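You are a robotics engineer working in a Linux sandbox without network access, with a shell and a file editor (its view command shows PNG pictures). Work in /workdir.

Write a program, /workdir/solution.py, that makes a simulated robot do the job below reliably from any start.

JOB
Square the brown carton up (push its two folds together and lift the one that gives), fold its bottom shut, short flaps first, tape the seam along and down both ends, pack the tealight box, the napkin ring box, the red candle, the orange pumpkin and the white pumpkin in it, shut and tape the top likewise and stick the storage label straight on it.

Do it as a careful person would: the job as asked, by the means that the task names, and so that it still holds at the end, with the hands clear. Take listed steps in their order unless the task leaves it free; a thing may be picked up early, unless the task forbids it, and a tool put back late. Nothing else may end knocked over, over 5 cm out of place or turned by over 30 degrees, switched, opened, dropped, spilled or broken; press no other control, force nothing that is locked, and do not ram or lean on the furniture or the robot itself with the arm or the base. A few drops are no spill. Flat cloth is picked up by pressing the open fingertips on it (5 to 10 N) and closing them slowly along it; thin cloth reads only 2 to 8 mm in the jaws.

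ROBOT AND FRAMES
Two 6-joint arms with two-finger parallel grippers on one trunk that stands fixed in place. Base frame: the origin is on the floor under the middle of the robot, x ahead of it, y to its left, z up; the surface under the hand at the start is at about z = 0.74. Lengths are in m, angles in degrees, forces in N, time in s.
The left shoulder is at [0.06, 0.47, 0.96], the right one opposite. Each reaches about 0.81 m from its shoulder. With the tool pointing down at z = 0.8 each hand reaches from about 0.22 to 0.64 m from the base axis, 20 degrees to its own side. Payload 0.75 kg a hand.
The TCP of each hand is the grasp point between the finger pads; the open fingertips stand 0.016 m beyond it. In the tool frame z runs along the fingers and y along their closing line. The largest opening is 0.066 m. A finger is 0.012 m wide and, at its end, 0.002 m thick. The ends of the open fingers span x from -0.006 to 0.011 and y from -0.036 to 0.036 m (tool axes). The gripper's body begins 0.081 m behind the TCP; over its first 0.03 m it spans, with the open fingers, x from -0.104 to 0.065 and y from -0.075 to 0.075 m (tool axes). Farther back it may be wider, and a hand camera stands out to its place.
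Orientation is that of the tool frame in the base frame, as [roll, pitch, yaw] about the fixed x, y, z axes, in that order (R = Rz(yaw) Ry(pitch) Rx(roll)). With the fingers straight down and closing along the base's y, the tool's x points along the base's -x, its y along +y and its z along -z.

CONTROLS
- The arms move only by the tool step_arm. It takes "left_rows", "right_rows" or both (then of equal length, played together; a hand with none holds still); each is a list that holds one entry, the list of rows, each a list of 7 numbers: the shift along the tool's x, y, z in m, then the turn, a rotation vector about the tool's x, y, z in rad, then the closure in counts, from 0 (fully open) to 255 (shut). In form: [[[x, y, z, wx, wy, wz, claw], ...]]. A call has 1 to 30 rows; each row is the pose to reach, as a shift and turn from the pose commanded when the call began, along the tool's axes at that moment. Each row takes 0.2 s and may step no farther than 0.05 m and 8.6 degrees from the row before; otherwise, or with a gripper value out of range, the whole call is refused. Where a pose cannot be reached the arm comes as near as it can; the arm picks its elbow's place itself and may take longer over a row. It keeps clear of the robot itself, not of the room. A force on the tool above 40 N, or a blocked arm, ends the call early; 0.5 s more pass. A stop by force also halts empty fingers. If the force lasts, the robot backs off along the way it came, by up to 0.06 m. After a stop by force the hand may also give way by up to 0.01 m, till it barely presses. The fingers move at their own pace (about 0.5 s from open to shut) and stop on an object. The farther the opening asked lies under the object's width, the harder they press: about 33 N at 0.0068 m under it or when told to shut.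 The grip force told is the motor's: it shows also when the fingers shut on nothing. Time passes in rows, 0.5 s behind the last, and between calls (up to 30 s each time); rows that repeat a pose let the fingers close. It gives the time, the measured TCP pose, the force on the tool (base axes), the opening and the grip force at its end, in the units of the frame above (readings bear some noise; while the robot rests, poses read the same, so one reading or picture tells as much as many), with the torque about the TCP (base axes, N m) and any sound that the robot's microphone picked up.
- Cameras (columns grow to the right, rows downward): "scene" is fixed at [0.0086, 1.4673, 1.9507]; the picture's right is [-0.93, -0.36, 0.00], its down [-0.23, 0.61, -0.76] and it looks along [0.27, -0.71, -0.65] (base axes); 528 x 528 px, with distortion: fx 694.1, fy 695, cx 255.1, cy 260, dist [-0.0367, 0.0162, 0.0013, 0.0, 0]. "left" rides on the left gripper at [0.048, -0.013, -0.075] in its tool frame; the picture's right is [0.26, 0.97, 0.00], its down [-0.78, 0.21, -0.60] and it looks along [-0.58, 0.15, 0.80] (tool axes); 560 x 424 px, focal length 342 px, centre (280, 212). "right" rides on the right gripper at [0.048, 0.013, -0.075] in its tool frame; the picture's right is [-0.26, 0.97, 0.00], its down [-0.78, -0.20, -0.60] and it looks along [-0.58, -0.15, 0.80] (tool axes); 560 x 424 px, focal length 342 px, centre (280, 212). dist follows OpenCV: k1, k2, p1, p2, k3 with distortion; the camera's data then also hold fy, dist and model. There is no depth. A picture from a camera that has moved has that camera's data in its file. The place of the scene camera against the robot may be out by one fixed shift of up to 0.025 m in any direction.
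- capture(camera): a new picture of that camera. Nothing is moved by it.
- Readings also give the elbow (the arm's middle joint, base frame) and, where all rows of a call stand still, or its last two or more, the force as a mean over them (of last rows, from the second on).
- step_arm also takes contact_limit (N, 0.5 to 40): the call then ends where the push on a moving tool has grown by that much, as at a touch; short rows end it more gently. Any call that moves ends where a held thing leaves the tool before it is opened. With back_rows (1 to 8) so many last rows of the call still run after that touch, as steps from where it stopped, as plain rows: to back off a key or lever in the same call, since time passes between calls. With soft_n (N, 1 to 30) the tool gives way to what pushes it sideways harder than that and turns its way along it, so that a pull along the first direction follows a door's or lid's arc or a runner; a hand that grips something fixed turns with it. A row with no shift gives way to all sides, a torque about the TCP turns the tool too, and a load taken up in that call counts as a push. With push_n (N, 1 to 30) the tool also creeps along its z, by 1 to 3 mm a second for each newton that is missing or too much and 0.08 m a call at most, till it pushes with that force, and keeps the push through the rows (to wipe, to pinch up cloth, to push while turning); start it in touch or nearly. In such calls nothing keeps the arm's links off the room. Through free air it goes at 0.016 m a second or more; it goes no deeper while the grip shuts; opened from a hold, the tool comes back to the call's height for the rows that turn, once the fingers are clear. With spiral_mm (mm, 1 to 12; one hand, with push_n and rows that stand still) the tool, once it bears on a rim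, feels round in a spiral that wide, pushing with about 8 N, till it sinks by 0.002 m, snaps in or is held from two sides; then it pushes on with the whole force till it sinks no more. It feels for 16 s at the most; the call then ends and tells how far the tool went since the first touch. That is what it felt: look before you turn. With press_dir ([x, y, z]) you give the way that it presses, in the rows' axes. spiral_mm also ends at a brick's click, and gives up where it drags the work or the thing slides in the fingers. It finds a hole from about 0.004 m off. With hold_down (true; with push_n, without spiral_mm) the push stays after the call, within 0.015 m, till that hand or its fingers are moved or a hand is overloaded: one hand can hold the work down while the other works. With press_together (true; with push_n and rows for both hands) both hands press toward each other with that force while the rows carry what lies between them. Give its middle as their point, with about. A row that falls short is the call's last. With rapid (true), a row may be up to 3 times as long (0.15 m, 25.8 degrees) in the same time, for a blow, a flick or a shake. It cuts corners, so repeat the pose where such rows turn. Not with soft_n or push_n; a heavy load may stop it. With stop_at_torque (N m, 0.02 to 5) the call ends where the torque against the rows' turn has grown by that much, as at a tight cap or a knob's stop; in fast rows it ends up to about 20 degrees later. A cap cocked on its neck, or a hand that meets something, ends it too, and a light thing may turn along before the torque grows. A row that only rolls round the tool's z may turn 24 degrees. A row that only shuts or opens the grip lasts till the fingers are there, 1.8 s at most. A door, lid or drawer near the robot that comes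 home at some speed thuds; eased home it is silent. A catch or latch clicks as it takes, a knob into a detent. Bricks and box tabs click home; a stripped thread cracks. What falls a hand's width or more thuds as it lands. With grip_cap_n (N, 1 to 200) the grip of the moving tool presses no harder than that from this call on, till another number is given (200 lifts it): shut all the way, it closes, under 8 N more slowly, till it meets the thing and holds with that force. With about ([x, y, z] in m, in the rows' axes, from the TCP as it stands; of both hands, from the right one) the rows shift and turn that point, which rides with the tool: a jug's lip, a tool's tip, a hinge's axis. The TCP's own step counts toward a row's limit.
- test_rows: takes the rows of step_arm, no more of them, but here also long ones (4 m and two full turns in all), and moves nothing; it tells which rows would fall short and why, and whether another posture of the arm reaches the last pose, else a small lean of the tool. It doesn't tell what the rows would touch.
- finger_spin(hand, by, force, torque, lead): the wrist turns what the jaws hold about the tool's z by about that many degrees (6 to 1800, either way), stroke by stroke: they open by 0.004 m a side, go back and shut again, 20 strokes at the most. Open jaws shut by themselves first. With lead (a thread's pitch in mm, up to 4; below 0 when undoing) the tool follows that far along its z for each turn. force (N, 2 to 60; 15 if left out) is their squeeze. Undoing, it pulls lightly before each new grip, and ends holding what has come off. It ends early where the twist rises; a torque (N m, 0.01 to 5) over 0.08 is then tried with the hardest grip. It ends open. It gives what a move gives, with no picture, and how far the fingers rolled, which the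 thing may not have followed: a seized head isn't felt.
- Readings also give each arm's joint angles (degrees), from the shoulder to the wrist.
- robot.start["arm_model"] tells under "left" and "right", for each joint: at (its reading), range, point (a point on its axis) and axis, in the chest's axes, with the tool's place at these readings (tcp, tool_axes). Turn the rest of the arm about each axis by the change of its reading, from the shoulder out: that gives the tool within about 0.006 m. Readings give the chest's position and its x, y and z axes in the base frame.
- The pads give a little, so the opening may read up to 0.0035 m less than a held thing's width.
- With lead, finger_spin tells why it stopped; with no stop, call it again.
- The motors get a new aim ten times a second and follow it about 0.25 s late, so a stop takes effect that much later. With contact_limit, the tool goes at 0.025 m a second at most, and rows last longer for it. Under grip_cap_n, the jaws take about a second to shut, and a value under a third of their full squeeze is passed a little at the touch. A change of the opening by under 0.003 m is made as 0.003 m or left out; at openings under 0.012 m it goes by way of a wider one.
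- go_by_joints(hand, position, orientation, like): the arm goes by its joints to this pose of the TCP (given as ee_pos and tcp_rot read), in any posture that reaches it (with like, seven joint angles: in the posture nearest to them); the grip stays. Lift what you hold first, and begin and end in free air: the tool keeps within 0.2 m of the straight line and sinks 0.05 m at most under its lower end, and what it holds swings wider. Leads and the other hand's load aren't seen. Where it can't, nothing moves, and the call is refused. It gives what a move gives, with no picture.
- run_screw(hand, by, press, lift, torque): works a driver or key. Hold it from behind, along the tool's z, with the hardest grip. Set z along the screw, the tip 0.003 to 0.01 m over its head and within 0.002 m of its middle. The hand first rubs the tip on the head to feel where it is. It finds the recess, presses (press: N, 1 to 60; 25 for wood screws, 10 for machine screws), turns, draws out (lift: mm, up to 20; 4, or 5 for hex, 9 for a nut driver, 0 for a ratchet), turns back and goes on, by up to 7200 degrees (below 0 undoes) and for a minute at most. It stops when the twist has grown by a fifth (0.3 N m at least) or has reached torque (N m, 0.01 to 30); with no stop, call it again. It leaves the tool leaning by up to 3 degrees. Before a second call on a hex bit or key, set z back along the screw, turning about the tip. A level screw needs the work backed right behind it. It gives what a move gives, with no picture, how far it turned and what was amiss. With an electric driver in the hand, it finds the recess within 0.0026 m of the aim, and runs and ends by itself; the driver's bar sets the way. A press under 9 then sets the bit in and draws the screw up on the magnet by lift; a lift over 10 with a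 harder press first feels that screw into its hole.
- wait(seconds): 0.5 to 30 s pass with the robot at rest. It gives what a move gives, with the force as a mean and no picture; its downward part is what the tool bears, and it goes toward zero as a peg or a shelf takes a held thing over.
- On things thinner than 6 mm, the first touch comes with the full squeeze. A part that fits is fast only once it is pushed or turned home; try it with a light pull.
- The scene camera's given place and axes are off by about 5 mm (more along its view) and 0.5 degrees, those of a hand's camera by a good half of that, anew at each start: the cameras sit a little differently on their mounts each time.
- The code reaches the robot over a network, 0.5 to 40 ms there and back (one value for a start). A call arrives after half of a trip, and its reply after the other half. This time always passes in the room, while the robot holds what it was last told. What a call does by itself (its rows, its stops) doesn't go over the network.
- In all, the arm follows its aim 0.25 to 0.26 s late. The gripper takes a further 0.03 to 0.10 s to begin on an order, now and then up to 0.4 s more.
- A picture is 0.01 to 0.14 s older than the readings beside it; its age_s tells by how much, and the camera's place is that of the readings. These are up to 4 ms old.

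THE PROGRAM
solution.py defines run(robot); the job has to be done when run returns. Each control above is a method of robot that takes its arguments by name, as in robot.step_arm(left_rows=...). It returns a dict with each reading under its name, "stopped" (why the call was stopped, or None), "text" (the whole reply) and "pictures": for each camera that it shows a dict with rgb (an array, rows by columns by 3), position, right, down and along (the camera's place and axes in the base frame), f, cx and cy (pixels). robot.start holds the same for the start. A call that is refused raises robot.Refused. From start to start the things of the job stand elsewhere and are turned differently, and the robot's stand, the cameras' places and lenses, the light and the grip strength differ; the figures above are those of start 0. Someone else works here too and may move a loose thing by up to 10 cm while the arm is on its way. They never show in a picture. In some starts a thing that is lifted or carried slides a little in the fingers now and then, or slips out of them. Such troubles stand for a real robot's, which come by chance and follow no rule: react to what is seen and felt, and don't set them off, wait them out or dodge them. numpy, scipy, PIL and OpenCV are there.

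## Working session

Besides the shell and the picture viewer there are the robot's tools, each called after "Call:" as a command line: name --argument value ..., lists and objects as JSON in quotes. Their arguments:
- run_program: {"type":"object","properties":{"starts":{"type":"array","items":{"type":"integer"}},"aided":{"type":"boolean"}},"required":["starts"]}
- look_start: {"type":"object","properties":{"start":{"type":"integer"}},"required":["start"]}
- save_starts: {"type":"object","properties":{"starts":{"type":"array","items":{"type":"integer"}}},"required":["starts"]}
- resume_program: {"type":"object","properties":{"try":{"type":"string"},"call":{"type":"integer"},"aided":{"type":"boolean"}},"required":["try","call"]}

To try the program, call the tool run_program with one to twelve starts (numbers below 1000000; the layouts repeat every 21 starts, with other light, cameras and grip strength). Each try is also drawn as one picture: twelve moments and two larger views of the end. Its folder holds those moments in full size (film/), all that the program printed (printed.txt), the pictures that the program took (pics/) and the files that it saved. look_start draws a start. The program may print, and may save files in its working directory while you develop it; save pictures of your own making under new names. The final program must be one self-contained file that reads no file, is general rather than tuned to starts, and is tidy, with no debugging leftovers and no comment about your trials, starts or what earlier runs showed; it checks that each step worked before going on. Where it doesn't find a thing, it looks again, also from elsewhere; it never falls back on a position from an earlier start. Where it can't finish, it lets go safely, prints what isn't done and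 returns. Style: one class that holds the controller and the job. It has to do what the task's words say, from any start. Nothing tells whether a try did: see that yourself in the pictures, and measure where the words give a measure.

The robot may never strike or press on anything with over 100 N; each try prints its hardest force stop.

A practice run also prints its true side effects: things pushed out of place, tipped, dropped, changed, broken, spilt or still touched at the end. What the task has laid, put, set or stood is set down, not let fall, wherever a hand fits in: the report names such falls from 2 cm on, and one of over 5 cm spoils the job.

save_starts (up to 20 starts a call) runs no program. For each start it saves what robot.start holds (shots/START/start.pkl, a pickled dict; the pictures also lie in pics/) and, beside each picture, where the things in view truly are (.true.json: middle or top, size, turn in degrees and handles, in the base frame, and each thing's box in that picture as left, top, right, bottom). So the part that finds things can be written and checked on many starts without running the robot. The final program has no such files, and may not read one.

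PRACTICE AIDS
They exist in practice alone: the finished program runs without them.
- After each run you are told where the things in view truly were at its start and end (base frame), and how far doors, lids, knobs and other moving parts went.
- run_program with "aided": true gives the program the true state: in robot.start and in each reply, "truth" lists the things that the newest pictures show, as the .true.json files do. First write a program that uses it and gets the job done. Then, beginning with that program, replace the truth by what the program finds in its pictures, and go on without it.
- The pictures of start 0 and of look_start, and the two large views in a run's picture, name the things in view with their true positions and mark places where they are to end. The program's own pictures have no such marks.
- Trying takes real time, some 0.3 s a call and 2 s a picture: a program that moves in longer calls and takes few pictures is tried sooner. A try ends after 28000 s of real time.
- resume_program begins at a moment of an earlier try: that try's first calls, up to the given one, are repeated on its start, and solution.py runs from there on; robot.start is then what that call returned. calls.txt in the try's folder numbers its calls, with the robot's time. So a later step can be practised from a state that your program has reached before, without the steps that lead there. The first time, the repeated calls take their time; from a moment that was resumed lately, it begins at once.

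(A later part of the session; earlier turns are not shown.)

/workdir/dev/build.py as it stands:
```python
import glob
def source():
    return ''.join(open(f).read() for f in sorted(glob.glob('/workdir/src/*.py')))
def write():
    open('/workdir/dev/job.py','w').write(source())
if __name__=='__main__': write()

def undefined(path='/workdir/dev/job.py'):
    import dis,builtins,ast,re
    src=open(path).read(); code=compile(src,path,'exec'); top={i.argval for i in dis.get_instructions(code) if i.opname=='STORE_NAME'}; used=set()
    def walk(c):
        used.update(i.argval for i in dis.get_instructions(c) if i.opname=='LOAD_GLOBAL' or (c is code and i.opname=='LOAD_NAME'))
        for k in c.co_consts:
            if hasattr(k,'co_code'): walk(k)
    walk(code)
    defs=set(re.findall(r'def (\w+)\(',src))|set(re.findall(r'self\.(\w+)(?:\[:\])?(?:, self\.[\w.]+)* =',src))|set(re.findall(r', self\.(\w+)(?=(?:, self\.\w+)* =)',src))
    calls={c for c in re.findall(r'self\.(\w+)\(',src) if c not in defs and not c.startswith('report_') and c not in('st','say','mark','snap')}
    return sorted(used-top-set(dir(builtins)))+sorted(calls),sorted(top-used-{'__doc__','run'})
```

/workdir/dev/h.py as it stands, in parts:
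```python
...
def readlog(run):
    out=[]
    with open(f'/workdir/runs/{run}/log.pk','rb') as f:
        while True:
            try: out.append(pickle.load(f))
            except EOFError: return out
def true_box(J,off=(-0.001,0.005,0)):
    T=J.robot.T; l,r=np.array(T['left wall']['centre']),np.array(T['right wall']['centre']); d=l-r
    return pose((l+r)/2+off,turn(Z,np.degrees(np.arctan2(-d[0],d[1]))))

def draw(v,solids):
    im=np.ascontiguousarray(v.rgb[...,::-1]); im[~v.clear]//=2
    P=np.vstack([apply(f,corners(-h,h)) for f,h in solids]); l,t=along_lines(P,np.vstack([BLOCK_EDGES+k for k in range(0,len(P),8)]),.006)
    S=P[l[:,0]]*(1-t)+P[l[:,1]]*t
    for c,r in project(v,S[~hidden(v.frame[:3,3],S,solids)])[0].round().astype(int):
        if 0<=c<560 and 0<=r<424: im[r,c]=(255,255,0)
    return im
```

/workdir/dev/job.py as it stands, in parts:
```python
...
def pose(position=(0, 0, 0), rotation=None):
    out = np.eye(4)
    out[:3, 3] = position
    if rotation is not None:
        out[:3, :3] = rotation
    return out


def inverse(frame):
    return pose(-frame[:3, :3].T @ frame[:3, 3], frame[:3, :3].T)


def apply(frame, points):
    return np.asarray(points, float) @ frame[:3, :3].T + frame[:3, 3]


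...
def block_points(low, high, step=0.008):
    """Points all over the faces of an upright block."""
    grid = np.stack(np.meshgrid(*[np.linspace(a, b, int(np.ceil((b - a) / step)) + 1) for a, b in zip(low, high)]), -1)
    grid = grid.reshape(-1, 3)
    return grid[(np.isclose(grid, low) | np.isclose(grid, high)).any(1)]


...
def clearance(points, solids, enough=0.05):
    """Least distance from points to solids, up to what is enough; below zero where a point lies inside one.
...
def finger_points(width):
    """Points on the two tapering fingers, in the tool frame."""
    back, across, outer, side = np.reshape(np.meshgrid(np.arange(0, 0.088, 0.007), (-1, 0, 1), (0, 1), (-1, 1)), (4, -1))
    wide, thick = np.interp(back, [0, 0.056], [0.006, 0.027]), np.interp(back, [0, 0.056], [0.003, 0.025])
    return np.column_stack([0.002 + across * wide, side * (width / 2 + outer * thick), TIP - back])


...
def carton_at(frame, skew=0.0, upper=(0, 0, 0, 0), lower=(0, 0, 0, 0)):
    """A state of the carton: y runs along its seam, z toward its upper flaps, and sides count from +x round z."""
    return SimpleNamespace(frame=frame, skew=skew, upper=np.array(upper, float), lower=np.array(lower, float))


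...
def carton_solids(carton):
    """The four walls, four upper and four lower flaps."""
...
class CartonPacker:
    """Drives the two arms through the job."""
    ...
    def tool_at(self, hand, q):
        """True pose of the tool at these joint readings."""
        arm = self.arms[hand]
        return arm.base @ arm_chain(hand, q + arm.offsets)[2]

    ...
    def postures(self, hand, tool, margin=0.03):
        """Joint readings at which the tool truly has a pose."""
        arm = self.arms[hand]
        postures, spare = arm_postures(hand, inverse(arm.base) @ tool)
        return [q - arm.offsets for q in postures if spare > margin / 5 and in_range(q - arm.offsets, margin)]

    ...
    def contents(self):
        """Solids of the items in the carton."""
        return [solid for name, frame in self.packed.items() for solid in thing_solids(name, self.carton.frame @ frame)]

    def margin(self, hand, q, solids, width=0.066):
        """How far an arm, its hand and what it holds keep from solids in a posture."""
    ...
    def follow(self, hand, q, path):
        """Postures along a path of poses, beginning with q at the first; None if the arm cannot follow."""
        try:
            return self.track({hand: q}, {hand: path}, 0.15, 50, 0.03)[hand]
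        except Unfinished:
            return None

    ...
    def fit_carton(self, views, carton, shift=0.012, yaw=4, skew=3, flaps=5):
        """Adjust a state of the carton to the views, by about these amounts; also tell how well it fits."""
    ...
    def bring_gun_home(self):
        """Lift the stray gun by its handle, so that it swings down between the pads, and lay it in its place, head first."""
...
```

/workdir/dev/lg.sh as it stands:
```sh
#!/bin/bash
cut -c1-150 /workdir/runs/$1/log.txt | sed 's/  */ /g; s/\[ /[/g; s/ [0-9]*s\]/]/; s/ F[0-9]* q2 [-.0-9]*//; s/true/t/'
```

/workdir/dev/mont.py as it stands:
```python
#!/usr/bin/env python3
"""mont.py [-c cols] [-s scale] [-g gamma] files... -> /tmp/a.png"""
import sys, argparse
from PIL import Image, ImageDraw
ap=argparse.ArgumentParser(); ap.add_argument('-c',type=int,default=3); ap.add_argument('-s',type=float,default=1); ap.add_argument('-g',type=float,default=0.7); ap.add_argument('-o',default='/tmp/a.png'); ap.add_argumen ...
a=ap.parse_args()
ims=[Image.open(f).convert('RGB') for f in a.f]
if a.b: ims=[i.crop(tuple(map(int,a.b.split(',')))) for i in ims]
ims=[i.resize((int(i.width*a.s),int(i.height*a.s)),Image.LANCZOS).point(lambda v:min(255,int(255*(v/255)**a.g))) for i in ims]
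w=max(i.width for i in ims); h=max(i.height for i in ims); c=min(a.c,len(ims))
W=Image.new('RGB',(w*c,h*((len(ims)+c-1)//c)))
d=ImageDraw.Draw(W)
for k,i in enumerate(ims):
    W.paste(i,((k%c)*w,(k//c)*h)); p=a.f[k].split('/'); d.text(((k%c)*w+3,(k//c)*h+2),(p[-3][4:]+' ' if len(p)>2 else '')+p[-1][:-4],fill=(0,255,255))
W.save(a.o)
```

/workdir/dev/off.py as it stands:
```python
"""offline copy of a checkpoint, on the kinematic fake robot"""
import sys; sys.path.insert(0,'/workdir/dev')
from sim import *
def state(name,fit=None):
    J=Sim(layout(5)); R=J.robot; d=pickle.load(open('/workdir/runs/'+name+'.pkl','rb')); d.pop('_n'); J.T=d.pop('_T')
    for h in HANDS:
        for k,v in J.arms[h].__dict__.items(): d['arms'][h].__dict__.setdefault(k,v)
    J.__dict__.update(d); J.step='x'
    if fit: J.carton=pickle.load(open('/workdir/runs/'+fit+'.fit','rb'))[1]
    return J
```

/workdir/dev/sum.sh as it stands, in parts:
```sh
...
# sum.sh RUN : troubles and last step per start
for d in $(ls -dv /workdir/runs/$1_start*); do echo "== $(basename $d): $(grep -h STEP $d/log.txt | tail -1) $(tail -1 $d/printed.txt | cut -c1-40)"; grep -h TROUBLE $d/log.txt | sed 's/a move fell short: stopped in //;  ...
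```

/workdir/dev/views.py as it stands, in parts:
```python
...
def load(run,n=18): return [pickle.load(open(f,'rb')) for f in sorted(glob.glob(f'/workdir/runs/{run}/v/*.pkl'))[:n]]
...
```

```bash
cd /workdir/dev; cat views.py | head -40; cat > /tmp/t18.py <<'EOF'
from off import *
J=state('095_start18/trouble1')
for n in (95,108,129):
    prior,c,ns=pickle.load(open(f'/workdir/runs/095_start18/v/{n:04d}.fit','rb'))
    V=[load('095_start18',k) for k in ns]
    J.robot.T=J.T; B=true_box(J,0)
    print(n,ns,'prior err',((prior.frame-B)[:3,3]*1e3).round(),prior.skew)
    t=carton_at(pose(B[:3,3],prior.frame[:3,:3]),1.2)
    for s,k in ((t,dict(shift=.003,yaw=1,skew=1)),(prior,dict(skew=8)),(prior,dict(skew=8)),(prior,dict(skew=8))):
        r,q=CartonPacker.fit_carton(J,V,s,flaps=0,**k); print('  %.2f'%q,((r.frame-B)[:3,3]*1e3).round(),round(r.skew,1))
    if n==95:
        r,q=CartonPacker.fit_carton(J,V,t,.003,1,1,0)
        for i,v in enumerate(V): cv2.imwrite(f'/tmp/f{i}.jpg',draw(v,carton_solids(r))); cv2.imwrite(f'/tmp/f{i+2}.jpg',draw(v,carton_solids(c)))
EOF
PYTHONPATH=. python /tmp/t18.py; python mont.py -c 2 /tmp/f[0-3].jpg
```

```text
import sys,glob; sys.path.insert(0,'/workdir/dev')
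import build; build.write()
from h import *
class Nob:
    Refused=Exception
    def __init__(s): s.start=pickle.load(open('/workdir/shots/5/start.pkl','rb'))
class Off(CartonPacker):
    def __init__(s): super().__init__(Nob())
    def say(s,*a): print(*a)
def load(run,n=18): return [pickle.load(open(f,'rb')) for f in sorted(glob.glob(f'/workdir/runs/{run}/v/*.pkl'))[:n]]
def truth(V):
    T={}
    for v in V: T.update(v.truth)
    return T
RUNS=['005_start5']+['038_start%d'%n for n in (0,2,4,7,8,9,13,16,18,20)]
def show(p): return (255*(np.clip(np.exp(p)-6,0,255)/255)**.7).astype(np.uint8)[...,::-1]
def cal(run):
    J=Off(); J.arms,V=pickle.load(open(f'/workdir/dev/cal/{run[4:]}.pkl','rb'))
    for v in V: v.tints=None
    J.balance_colours(V); return J,V,truth(V)

def yaw(F): return np.degrees(np.arctan2(F[1,0],F[0,0]))
def true_frame(T,k):
    if k==GUN: g=T['red tape gun']; return pose(g['handles'][0],turn(Z,g['yaw']))
    if k==LABEL: g=T['storage label']; return pose(g['centre'],turn(Z,g['yaw']+90))
    if k=='flat': g=T['brown carton']; return pose([*g['centre'][:2],TABLE],turn(Z,g['yaw']+90))
    return pose([*T[k]['centre'][:2],TABLE+REST_HEIGHT[k]],turn(Z,T[k]['yaw']))
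PAL=dict(wood=(90,120,150),other=(40,40,40),green=(0,200,0),blue=(255,80,0),red=(0,0,255),orange=(0,170,255),white=(255,255,255))
def crop(J,v,k,F,n=220):
    P=[project(v,apply(F,p))[0] for _,p in SHAPES[k]]; A=np.vstack(P); c=(A.max(0)+A.min(0))/2; s=n/(1.35*np.ptp(A,axis=0).max())
    M=np.array([[s,0,n/2-s*c[0]],[0,s,n/2-s*c[1]]]); out=[]
    for im in (show(np.log(v.rgb+6.)),(sum(J.tint(v,c)[...,None]*p for c,p in PAL.items())*v.clear[...,None]).astype(np.uint8)):
        im=cv2.warpAffine(np.ascontiguousarray(im),M,(n,n),flags=cv2.INTER_CUBIC)
        for p in P: cv2.polylines(im,[cv2.convexHull(((p@M[:,:2].T+M[:,2])*16).astype(np.int32))],True,(255,255,0),1,cv2.LINE_AA,4)
        out.append(im)
    return np.vstack(out)Traceback (most recent call last):
  File "/tmp/t18.py", line 1, in <module>
    from off import *
  File "/workdir/dev/off.py", line 3, in <module>
    from sim import *
  File "/workdir/dev/sim.py", line 3, in <module>
    from views import *
  File "/workdir/dev/views.py", line 3, in <module>
    from h import *
  File "/workdir/dev/h.py", line 3, in <module>
    from job import *
  File "/workdir/dev/job.py", line 6, in <module>
    import cv2
ModuleNotFoundError: No module named 'cv2'
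Traceback (most recent call last):
  File "/workdir/dev/mont.py", line 7, in <module>
    ims=[Image.open(f).convert('RGB') for f in a.f]
         ~~~~~~~~~~^^^
FileNotFoundError: [Errno 2] No such file or directory: '/tmp/f[0-3].jpg'
```

View /tmp/a.png

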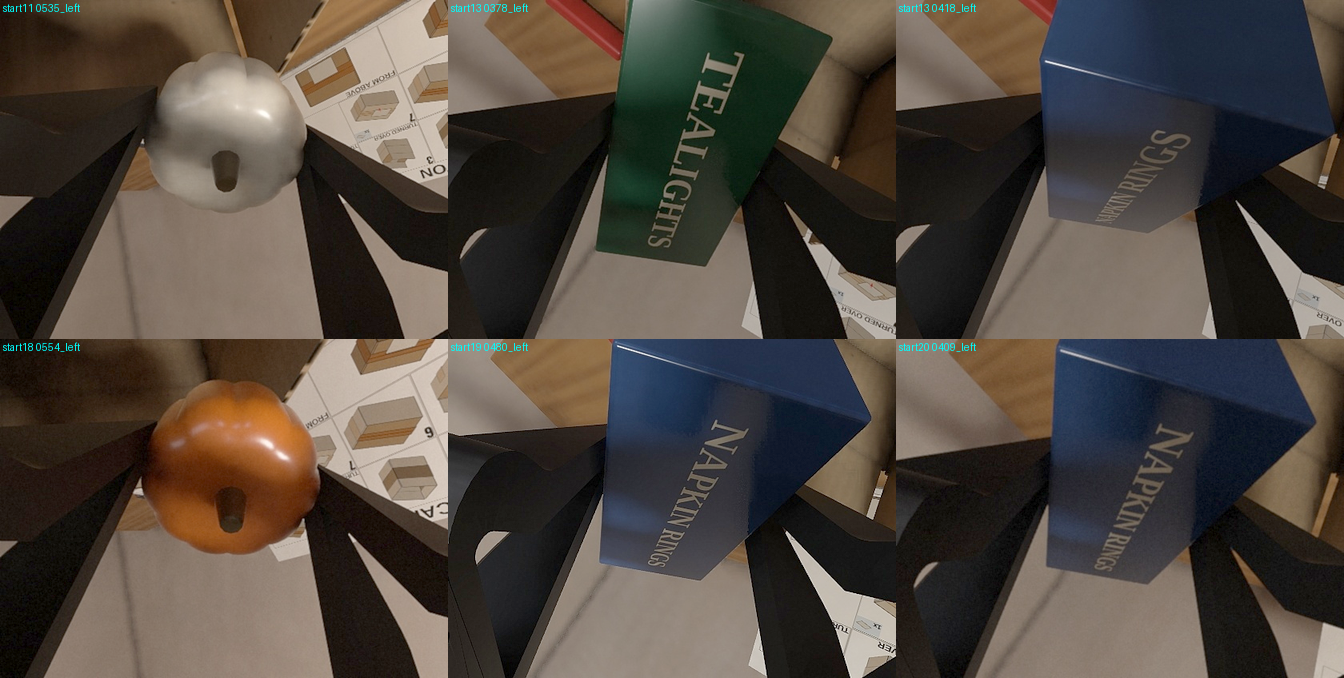

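```bash
cd /workdir/dev; cp /tmp/t18.py x_t.py; python x_t.py && python mont.py -c 2 /tmp/f[0-3].jpg
```

```text
95 [92, 95] prior err [ 4.  8. -2.] -2Traceback (most recent call last):
  File "/workdir/dev/x_t.py", line 10, in <module>
    r,q=CartonPacker.fit_carton(J,V,s,flaps=0,**k); print('  %.2f'%q,((r.frame-B)[:3,3]*1e3).round(),round(r.skew,1))
        ~~~~~~~~~~~~~~~~~~~~~~~^^^^^^^^^^^^^^^^^^^
  File "/workdir/dev/job.py", line 1148, in fit_carton
    values, quality = self.fit_edges(views, vertices, outlines, [shift, shift, 0.003, yaw, skew, *np.ones(4) * flaps])
                      ~~~~~~~~~~~~~~^^^^^^^^^^^^^^^^^^^^^^^^^^^^^^^^^^^^^^^^^^^^^^^^^^^^^^^^^^^^^^^^^^^^^^^^^^^^^^^^^^
  File "/workdir/dev/job.py", line 1082, in fit_edges
    for lines, shares, colours in outlines(view, x @ free):
                                  ~~~~~~~~^^^^^^^^^^^^^^^^
  File "/workdir/dev/job.py", line 1145, in outlines
    shown = ~hidden(view.frame[:3, 3], spots, carton_solids(changed(values)))
                    ^^^^^^^^^^
AttributeError: 'list' object has no attribute 'frame'
```

```bash
cd /workdir/dev; cat >> off.py <<'EOF'
def view(run,n): return pickle.load(open(glob.glob(f'/workdir/runs/{run}/v/{n:04d}_*.pkl')[0],'rb'))
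EOF
sed -i "s/load('095_start18',k)/view('095_start18',k)/" x_t.py; python x_t.py && python mont.py -c 2 /tmp/f[0-3].jpg
```

```text
95 [92, 95] prior err [ 4.  8. -2.] -2
  0.44 [ 0.  1. -2.] 1.3
  0.44 [-0.  2. -2.] 0.9
  0.46 [-1.  2. -3.] 1.3
  0.45 [-1.  2. -3.] 1.2
108 [105, 108] prior err [ 9. 41.  6.] -26.228931120201548
  0.50 [ 1.  1. -2.] 0.9
  0.47 [ 8. 26.  2.] -16.9
  0.47 [ 9. 31.  3.] -20.3
  0.45 [ 8. 26.  2.] -16.6
129 [126, 129] prior err [ 8. 27.  2.] -17.451415969511416
  0.48 [ 1.  1. -1.] 1.0
  0.51 [10. 35.  4.] -22.0
  0.50 [10. 35.  4.] -22.0
  0.50 [10. 35.  4.] -22.1
```

View /tmp/a.png

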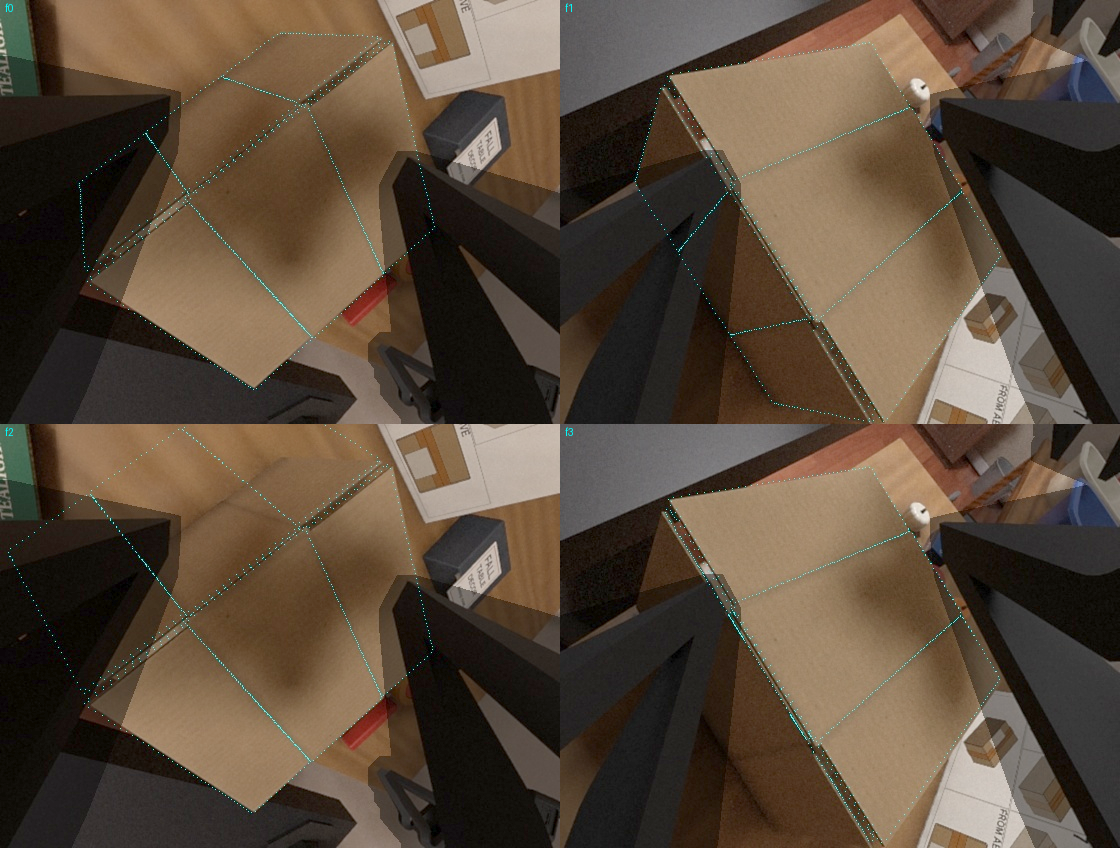

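```bash
cd /workdir/dev; ./lg.sh 095_start18 | sed -n '/STEP pack_white/,/STEP fold_short/p' | cut -c1-135 | grep -v -e MARK -e "work place" -e "^\[[0-9]*\] [a-z]*=" | sed 's/ [a-z]*=[-0-9.]*//g' | head -40;  ./lg.sh 095_start18 | sed -n '/STEP seal2/,$p' | cut -c1-125 | grep -v -e MARK -e "work place" -e "^\[[0-9]*\] [a-z]*=" | head -50; cat ../src/50_tape.py | head -135
```

```text
[604] STEP pack_white
[604] gain packing 0.0002
[608] see white pumpkin m0.86 q0.59 [5. 0. -5.] y-7
[608] plan left take [0, 0] 50
[610] see white pumpkin m0.00 q0.43 [3. -2. -5.] y-7
[612] grasp white pumpkin 0.0525 9.4
[613] plan left lower [0, 1, -0.062, 20] -2
[616] check ('left',) q0.23 [-4. -1. 3.]
[617] in C(428 12 797 y-54 t90) |l e0,1,-1 F0.7,-1.0,4 w52.5
[621] in C(428 12 797 y-54 t90) |l e1,-6,18 F-1.7,1.0,19 w52.5
[622] in C(428 12 797 y-54 t90) |l e5,-12,36 F-1.6,1.0,19 w52.5
[623] !! step_arm stopped in row 1 (left hand): the force on the tool passed its limit at 40 N (the readings are from after the stop); 
[625] TROUBLE 8 pack_white a move fell short: stopped in row 1 (left hand): the force on the tool passed its limit at 40 N (the reading
[638] carton q0.55 err [1. 1. -0.] y-0.1 skew 2.2 [3. -1. -1. -1.]
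[638] see white pumpkin m0.59 q0.54 [-1. 2. -1.] y7
[639] STEP fold_short_flaps2
[707] STEP seal2
[707] gain taping 0.0093
[710] see tape gun m1.54 q0.68 [-8. 2. 3.] y-0
[710] plan right take [60, 0, 5] 19
[713] see tape gun m0.00 q0.55 [-4. 1. 3.] y-1
[720] grasp tape gun 0.022 32.8
[720] plan right lift [68, 0, 5] 50
[721] !! step_arm stopped in row 25 (right hand): the held thing left the tool; the commanded pose is now the measured one []
[723] TROUBLE 9 seal2 a move fell short: stopped in row 25 (right hand): the held thing left the tool; the commanded pose is 
[734] see tape gun m0.10 q0.02 [-19. -254. 8.] y-22
[734] see tape gun m0.24 q0.01 [116. -267. 1.] y-21
[734] see tape gun m0.12 q0.04 [36. -205. -6.] y-37
[734] see tape gun m0.13 q0.02 [32. -232. 7.] y-30
[737] see tape gun m0.51 q0.09 [-13. -329. 8.] y-10
[737] see tape gun m0.71 q0.09 [59. -101. 1.] y22
[737] see tape gun m0.38 q0.28 [-61. -214. -1.] y-37
[737] see tape gun m0.40 q0.31 [-62. -214. 11.] y-37
[740] see tape gun m0.38 q0.02 [76. -198. 8.] y35
[740] see tape gun m0.49 q0.31 [-57. -241. 1.] y-36
[740] see tape gun m0.40 q0.17 [-61. -170. -7.] y-43
[740] see tape gun m0.41 q0.21 [-61. -212. 2.] y-35
[759] see tape gun m0.46 q0.13 [114. 49. 8.] y-31
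[759] see tape gun m1.39 q0.47 [-6. -2. 0.] y-1
[759] see tape gun m0.64 q0.10 [-12. -15. -3.] y-21
[759] see tape gun m0.67 q0.13 [-19. -14. 2.] y-16
[759] gun back (np.float64(0.2649385418973638), np.float64(178.77629639252098))
[762] see tape gun m0.76 q0.11 [90. 12. 8.] y-36
[762] see tape gun m1.51 q0.57 [-5. -3. 3.] y0
[762] see tape gun m0.85 q0.09 [-11. -24. -5.] y-29
[762] see tape gun m0.85 q0.11 [-13. -24. 7.] y-40
[762] TROUBLE 10 seal2 the right hand has no room for its dangle @ seal:2249 tidy_gun:1755 bring_gun_home:1782 come_to:1219 <
[772] see tape gun m0.74 q0.12 [84. 12. 7.] y-33
[772] see tape gun m1.52 q0.58 [-6. -4. 3.] y0
[772] see tape gun m0.84 q0.11 [-12. -21. 1.] y-37
[772] see tape gun m0.85 q0.13 [-12. -14. 5.] y-30
[772] gun back (np.float64(0.26525545064484807), np.float64(176.29473092563964))
[775] see tape gun m0.74 q0.12 [89. 27. 8.] y-25
[775] see tape gun m1.52 q0.57 [-5. -3. 2.] y-0
[775] see tape gun m0.82 q0.13 [-15. -9. -8.] y-38
[775] see tape gun m0.84 q0.12 [-15. -29. 3.] y-40
[775] TROUBLE 11 seal2 the right hand has no reach for its dangle @ seal:2249 tidy_gun:1755 bring_gun_home:1782 come_to:1219 
[785] see tape gun m0.75 q0.12 [93. 14. 8.] y-36
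[785] see tape gun m1.53 q0.58 [-5. -3. 3.] y-0
[785] see tape gun m0.84 q0.09 [-12. -11. -6.] y-34
[785] see tape gun m0.84 q0.11 [-12. -20. 5.] y-41
[785] gun back (np.float64(0.2648179465168542), np.float64(176.96046447735247))
[788] see tape gun m0.71 q0.10 [88. 33. 9.] y-33
[788] see tape gun m1.51 q0.60 [-5. -3. 3.] y0
[788] see tape gun m0.81 q0.10 [-11. -16. -7.] y-32
[788] see tape gun m0.81 q0.11 [-11. -28. 9.] y-36

    # ---------------------------------------------------------------- taping

    @staticmethod
    def gun_lift(place, grip, last, swivel, first):
        """Tool poses that take the gun off the table, rolled on edge first so that its weight cannot twist it in the pads."""
        edge = pose([ROLLER[0], -0.04, -0.029])
        rolled = [place @ edge @ pose(rotation=turn(Z, yaw) @ turn(X, roll)) @ inverse(edge) @ grip
                  for yaw, roll in np.linspace((0, first), (swivel, last), 4)]
        return [*rolled, pose(0.16 * Z) @ rolled[-1]]

    def at_roller(self, y, z, lean=0, pitch=0):
        """Pose of the right hand from which the gun hangs with its roller at a place in the plane of the seam."""
        rotation = turn(Y, pitch) @ turn(X, -lean) @ np.column_stack([-Z, -Y, -X])
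        return self.carton.frame @ at_tip([0, y, z], rotation, ROLLER) @ inverse(self.arms["right"].grip)

    def hang_gun(self, grip):
        """Note how the gun sits in the right hand."""
        arm = self.arms["right"]
        arm.grip, arm.load, arm.point = grip, (GUN_MASS, apply(grip, GUN_MIDDLE)), apply(grip, ROLLER)

    def fetch_gun(self):
        """Take the gun by its handle, with the fingers slid right up to the roll, where its weight twists it least."""
        arm = self.arms["right"]

        def lift(*turns):
            return self.gun_lift(place, GUN_GRIP, *turns)[1:]

        def take(last, swivel, first):
            grip = self.things[GUN] @ pose(rotation=turn(X, first)) @ GUN_GRIP
            short, beyond = (pose(far * self.things[GUN][:3, 0]) @ grip for far in (-0.011, 0.007))
            return [short @ pose(-0.07 * Z), short, beyond, *self.gun_lift(self.things[GUN], GUN_GRIP, last, swivel, first)[1:]]

        arm.claw, arm.point = OPEN, TIP * Z
        plan = self.come_to("right", GUN, lambda: self.begin("right", take, GUN_TURNS, self.room(GUN)))
        self.move(0.06, exact=True, right=plan.path[1])
        self.claw(3, 200, right=closure(0.027))
        self.move(0.03, right=plan.path[2])
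        place = self.things[GUN]
        if self.gun_place is None:
            self.gun_place = place
        self.grasp("right", GUN, 200)
        self.gun_out = True
        self.hang_gun(inverse(GUN_GRIP))
        turns = [turns for turns in GUN_TURNS if turns[2] == plan.option[2]]
        self.move(0.06, 30, right=self.plan("right", lift, turns, self.room("table"), arm.width, onward=True).path)
        self.report_gun()

    def return_gun(self):
        """Lay the gun where it was first taken from."""
        arm = self.arms["right"]

        def lay(*turns):
            down = self.gun_lift(pose(0.001 * Z) @ self.gun_place, inverse(arm.grip), *turns)[::-1]
            back = pose(-0.008 * self.gun_place[:3, 0]) @ down[-1]
            return [*down, back, back @ pose(-0.07 * Z)]

        path = self.begin("right", lay, GUN_TURNS, self.room("table"), arm.width).path
        self.move(0.08, exact=True, right=blend(*path[:2], 0.9))
        self.report_gun()
        self.move(0.04, 30, right=path[1:-2])
        self.release("right", 0.03)
        self.move(0.05, right=path[-2])
        arm.claw = OPEN
        self.move(right=path[-1])
        self.tidy_gun()

    def tidy_gun(self):
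        """See to it that the gun lies in its place."""
        for _ in range(3):
            self.locate("right", GUN)
            self.say("gun back", gap(self.things[GUN] @ pose(GUN_MIDDLE), self.gun_place @ pose(GUN_MIDDLE)))
            if np.less(gap(self.things[GUN] @ pose(GUN_MIDDLE), self.gun_place @ pose(GUN_MIDDLE)), (0.025, 15)).all():
                self.gun_out = False
                return
            self.bring_gun_home()
        raise Unfinished("the tape gun is not back in its place")

    def bring_gun_home(self):
        """Lift the stray gun by its handle, so that it swings down between the pads, and lay it in its place, head first."""
        def station(frame, slope, pitch, drag=0.0, lift=0.0):
            head = [0.263 - drag * min(1, slope / 50), 0, lift - REST_HEIGHT[GUN]]
            place = apply(self.resting(GUN, frame), head + turn(Y, slope) @ [-0.255, 0, frame[2, 3] - TABLE])
            return np.array([*place, np.degrees(np.arctan2(-frame[0, 1], frame[1, 1])), pitch, 0])

        def dangle(drag, first, second, jaws, round_by):
            on_edge = abs(self.things[GUN][2, 2]) < 0.7
            stray = self.things[GUN] @ pose(rotation=turn(X, -90 * on_edge))
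            home = self.gun_place @ pose([0, -0.043, -0.011], turn(Z, -7)) if on_edge else self.gun_place
            inward = drag * unit(SHOULDER["right"][:2] - apply(stray, ROLLER)[:2])
            up = [station(stray, slope, first + share * (second - first), 0, lift) + [*share * inward, 0, round_by, 0, 0]
                  for slope, share, lift in ((0, 0, 0), (25, 0, 0), (50, 0.4, 0), (72, 1, 0), (72, 1, 0.06))]
            down = [station(home, *stage) for stage in (
                (72, 10, 0.05, 0.06), (72, 45, 0.025, 0.04), *[(slope, slope * 0.6, 0.025) for slope in (72, 60, 45, 30, 15, 0)])]
            tip_over = [down[-1] + [*home[:3, :3] @ [0, 0.022, 0.013], 0, 0, -45]] if on_edge else []
            path = [at_tip(stage[:3], turn(Z, stage[3]) @ turn(X, stage[5]) @ turn(Y, -stage[4]) @ aim(-Z, jaws * Y), 0.01 * Z)
                    for stage in (*up, *np.linspace(up[-1], down[0], 6)[1:-1], *down, *tip_over)]
            return [path[0] @ pose(-0.07 * Z), *path, path[-1] @ pose(-0.07 * Z)]

        arm = self.arms["right"]
        arm.claw, arm.point = OPEN, TIP * Z
        options = list(itertools.product((0, 0.07, 0.14, 0.22), (0, 25, -25, 45, -45), (0, 30, -30), (1, -1), (0, 360, -360)))
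        path = self.come_to("right", GUN, lambda: self.begin("right", dangle, options, self.room(GUN))).path
        self.move(0.06, exact=True, right=path[1])
        self.grasp("right", GUN, 16, 0.034)
        for stretch, share in ((path[2:5], 0.5), (path[5:12], 1), (path[12:-1], 0.45)):
            for tool in stretch:
                self.move(0.08, pushes={"right": share * 9.81 * GUN_MASS * Z}, right=tool)
                self.report_dangle()
        self.press(right=0 * Z)
        self.release("right")
        self.things[GUN] = self.gun_place
        self.move(right=path[-1])

    def measure_gun(self):
        """Show the gun to the left camera, to learn just how it hangs in the right hand; tell whether it hangs well."""
        self.rest("right")
        tool, grip = self.tool("right"), self.arms["right"].grip
        views = [self.view_of("left", apply(tool @ grip, 0.1 * X), bearing, 15, 0.33) for bearing in (-25, 15)]
        fits = []
        for twist in (0, 12, -12, 24, 36, 48, 60):
            fits.append(self.fit_thing(GUN, views, tool @ pose(rotation=turn(Y, -twist)) @ grip, (0.006, 0.002, 0.005, 0.03, 0.07, 0.02)))
            frame, quality = max(fits, key=lambda fit: fit[1])
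            if quality > GOOD_FIT:
                break
        self.report_gun(frame, quality, views)
        if quality > 0.15:
            self.hang_gun(inverse(self.tool("right")) @ frame)
        return quality > 0.25 and np.less(gap(frame @ GUN_GRIP, tool), (0.015, 10)).all()

    def ready_gun(self):
        """Have the gun hang well in the right hand, putting it down and taking it anew if it does not."""
        for _ in range(3):
            if not self.arms["right"].holds:
                self.fetch_gun()
```

```bash
cd /workdir/dev; R=../runs; for s in 7 9 10 11 12 13 15 17 18 19 20; do echo -n "$s: "; grep -h "plan left lower" $R/095_start$s/log.txt | sed 's/.*lower //; s/np.float64//g' | uniq | tr '\n' ' '; echo; done; ls $R/095_start18/v | grep -e 062 -e 063 -e 076 | grep jpg | tr '\n' ' '; python mont.py -c 3 -s 0.85 $R/095_start18/v/0624_scene_trouble.jpg $R/095_start18/v/0638_fit.jpg $R/095_start18/v/0762_right.jpg $R/095_start18/v/0763_scene_trouble.jpg $R/095_start18/v/0603_fit.jpg
```

```text
7: [0, -1, 0.048, -6] 6 [0, -1, -0.05, 25] 1 [0, 1, 0.004, 10] 3 [0, 1, 0.06, 0] 1 [0, 1, -0.054, 20] -2 
9: [0, -1, -0.05, 25] 1 [0, -1, 0.048, 0] 7 [0, 1, 0.06, -6] 2 [0, 1, 0.004, 10] 2 [0, 1, -0.054, 25] -2 
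10: [0, -1, 0.048, -6] 5 [0, -1, -0.05, 25] 1 [0, 1, 0.004, 10] 4 [0, 1, 0.06, 0] 1 [0, 1, -0.054, 20] -2 
11: [0, -1, 0.048, -6] 6 [0, -1, -0.05, 25] 1 [0, 1, 0.004, 10] 3 [0, 1, 0.06, 0] 1 [0, 1, -0.054, 20] 0 [0.45, 0.35, 0] 50 [0, 1, -0.054, 20] 0 
12: [0, -1, 0.048, -6] 4 [0, -1, -0.05, 20] -1 [0, 1, 0.004, 10] 2 [0, 1, -0.062, 25] -2 [0, 1, 0.06, 0] 0 
13: [0, -1, 0.048, -6] 6 [0, -1, -0.05, 25] 1 [0.45, 0.45, 45] 26 [0, -1, -0.05, 25] 1 [0, 1, 0.004, 10] 5 [0, 1, 0.06, 0] 0 [0, 1, -0.054, 20] -2 
15: [0, -1, -0.05, 25] 1 [0, -1, 0.048, 0] 4 [0, 1, 0.004, 10] 3 [0, 1, 0.06, 0] 1 [0, 1, -0.054, 20] -2 
17: [0, -1, 0.048, -6] 5 [0, -1, -0.05, 25] 1 [0, 1, 0.06, -6] 3 [0, 1, 0.004, 20] -1 [0, 1, -0.054, 20] -1 
18: [0, -1, 0.048, 10] -1 [0, -1, -0.05, 25] 1 [0, 1, 0.06, -6] 2 [0, 1, 0.004, 10] 1 [0.45, 0.35, 90] 19 [0, 1, 0.004, 10] 1 [0, 1, -0.062, 20] -2 
19: [0, -1, 0.048, -6] 3 [0, -1, -0.05, 25] 1 [0, 1, 0.004, 10] 3 [0, 1, 0.06, 0] 1 [0, 1, -0.054, 20] -2 
20: [0, -1, 0.048, -6] 4 [0, -1, -0.05, 25] 1 [0, 1, 0.06, 0] 1 [0, 1, 0.004, 10] 2 [0, 1, -0.054, 20] -1 
0626_scene_trouble.jpg 0638_fit.jpg 0638_left.jpg 0762_right.jpg 0763_scene_trouble.jpg Traceback (most recent call last):
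  File "/workdir/dev/mont.py", line 7, in <module>
    ims=[Image.open(f).convert('RGB') for f in a.f]
         ~~~~~~~~~~^^^
    fp = builtins.open(filename, "rb")
FileNotFoundError: [Errno 2] No such file or directory: '../runs/095_start18/v/0624_scene_trouble.jpg'
```

View /tmp/a.png

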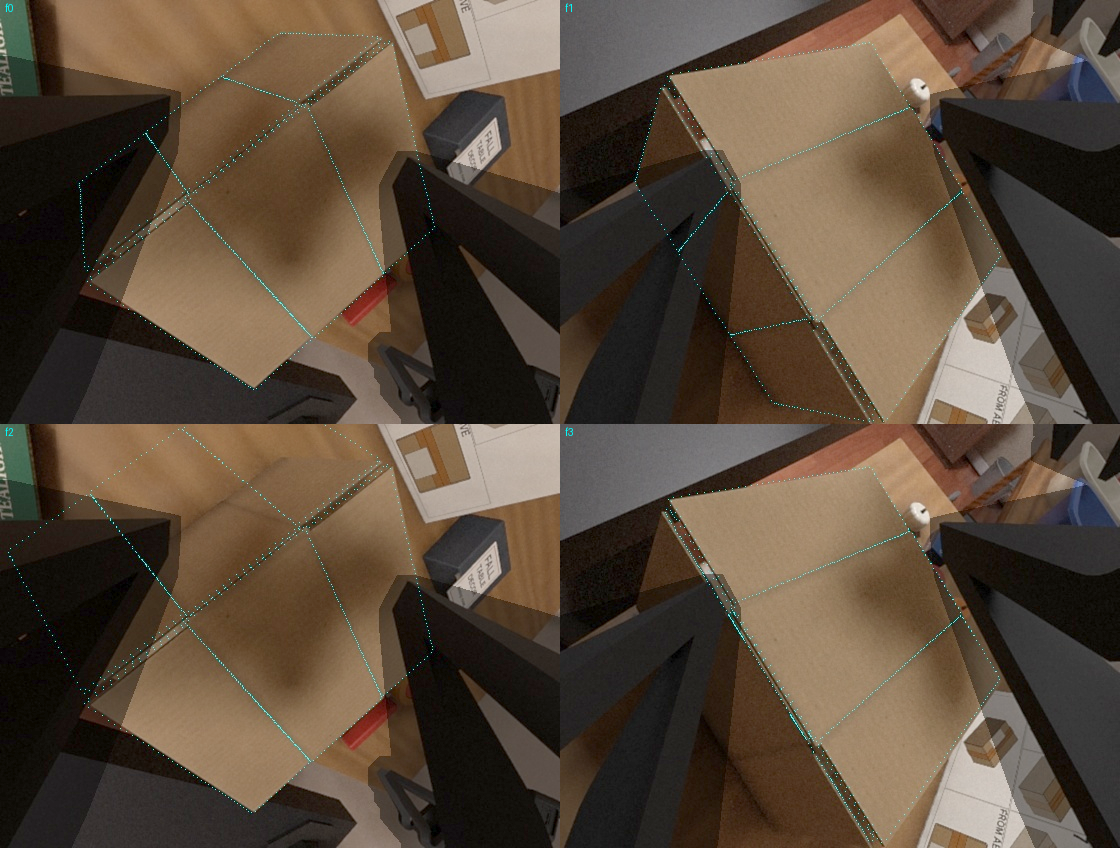

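```bash
cd /workdir/dev; R=../runs; sed -i 's/^a=ap.parse_args()/a=ap.parse_args(); import os; os.path.exists(a.o) and os.remove(a.o); a.f=[f for f in a.f if os.path.exists(f) or print("missing",f)]/' mont.py; python mont.py -c 3 -s 0.8 $R/095_start18/v/0638_left.jpg $R/095_start18/v/0762_right.jpg $R/095_start18/v/0763_scene_trouble.jpg
cat > x_t.py <<'EOF'
from off import *
J=state('095_start18/pack_orange'); L=readlog('095_start18')
for r in L:
    n,t,sent,read,goal,push,F,M,w=r['left']
    if n in (618,621,622):
        T=J.tool_at('left',read); print(n,(apply(inverse(J.carton.frame),T[:3,3])*1e3).round(),F,M)
        for k,s in enumerate(carton_solids(J.carton)[:8]+J.contents()):
            print('  ',k,[round(1e3*clearance(apply(T,block_points(*b,.004)),[s])) for b in HAND_BLOCKS],round(1e3*clearance(apply(T,finger_points(w)),[s])),end=';')
        print()
print({k:(v[:3,3]*1e3).round() for k,v in J.packed.items()})
EOF
python x_t.py
```

```text
618 [ 32. -70.  24.] [ 0.2 -0.4 11.7] [-0.88  0.24 -0.04]
   0 [47, 46, 50, 50] 17;   1 [50, 50, 50, 50] 50;   2 [18, 50, 50, 50] 46;   3 [50, 50, 50, 50] 39;   4 [3, 43, 50, 44] 16;   5 [50, 50, 50, 50] 50;   6 [10, 50, 38, 22] 43;   7 [50, 50, -2, 50] 41;   8 [50, 50, 50, 50] 50;   9 [50, 50, 50, 50] 26;   10 [50, 50, 50, 50] 50;   11 [50, 50, 50, 50] 44;
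621 [ 32. -68.  24.] [-7.3 13.5 30.3] [-2.41  0.27 -0.19]
   0 [47, 47, 50, 50] 18;   1 [50, 50, 50, 50] 50;   2 [17, 50, 50, 50] 45;   3 [50, 50, 50, 50] 40;   4 [4, 44, 50, 46] 17;   5 [50, 50, 50, 50] 50;   6 [10, 50, 37, 20] 43;   7 [50, 50, -2, 50] 42;   8 [50, 50, 50, 50] 50;   9 [50, 50, 50, 50] 25;   10 [50, 50, 50, 50] 50;   11 [50, 50, 50, 50] 42;
622 [ 32. -75.  22.] [-2.9  3.1 36.5] [-2.48  0.62 -0.05]
   0 [43, 46, 50, 50] 18;   1 [50, 50, 50, 50] 50;   2 [15, 50, 50, 50] 45;   3 [50, 50, 50, 50] 33;   4 [4, 45, 50, 46] 17;   5 [50, 50, 50, 50] 50;   6 [10, 50, 37, 18] 43;   7 [50, 50, -2, 47] 37;   8 [50, 50, 50, 50] 50;   9 [50, 50, 50, 50] 22;   10 [50, 50, 50, 50] 50;   11 [50, 50, 50, 50] 44;
{'tealight box': array([-40.,  41., -31.]), 'napkin ring box': array([-45., -56., -28.]), 'red candle': array([ 44.,  63., -29.]), 'orange pumpkin': array([ 56.,  -5., -27.])}
```

View /tmp/a.png

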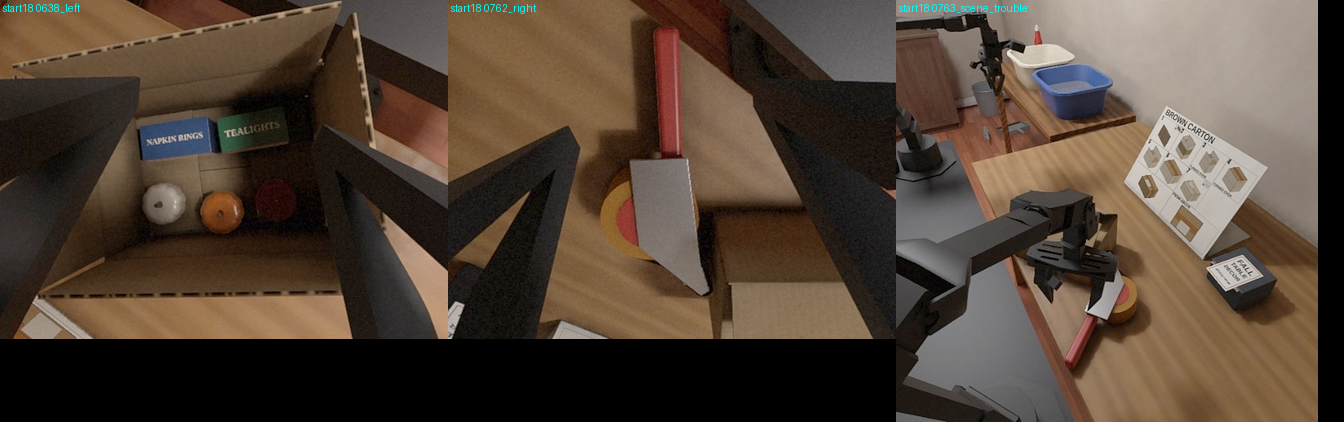

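```bash
cd /workdir/dev; cat > x_t.py <<'EOF'
from off import *
J=state('095_start18/trouble10')
G,H=J.things[GUN],J.gun_place
print(G[:3,3],yaw(G),G[2,2],'home',H[:3,3],yaw(H),'edge',J.table_edge,'carton',J.carton.frame[:3,3],yaw(J.carton.frame))
def begin(hand,f,options,solids):
    import collections; C=collections.Counter()
    for o in options:
        path=f(*o); bad=[k for k,t in enumerate(path) if not J.postures(hand,t)]
        if bad: C['reach',tuple(bad[:1])]+=1; continue
        for q in J.postures(hand,path[0]):
            ch=J.follow(hand,q,path)
            if not ch: C['follow']+=1; continue
            m=np.array([[J.margin(hand,s,[x]) for x in solids] for s in ch[::2]]); k,i=np.unravel_index(m.argmin(),m.shape)
            print(o,round(m.min()*1e3),'step',2*k,len(ch),'solid',i,solids[i][0][:3,3].round(2)) if C['ok']<12 else 0; C['ok']+=1
    print(C); raise SystemExit
J.begin=begin; J.locate=lambda *a:0
J.bring_gun_home()
EOF
python x_t.py
```

```text
[ 0.2622 -0.3311  0.7638] 37.41691597817605 -0.9975962363183875 home [ 0.3475 -0.4875  0.7706] -12.502102089745053 edge 0.21800000000000008 carton [ 0.3608 -0.0421  0.7968] 35.23350230551109
(0.22, -25, -30, 1, 0) -32 step 0 77 solid 3 [ 0.06 -0.47  0.9 ]
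Counter({('reach', (0,)): 180, ('reach', (10,)): 120, ('reach', (3,)): 33, ('reach', (4,)): 12, ('reach', (5,)): 12, 'follow': 5, 'ok': 1})
```

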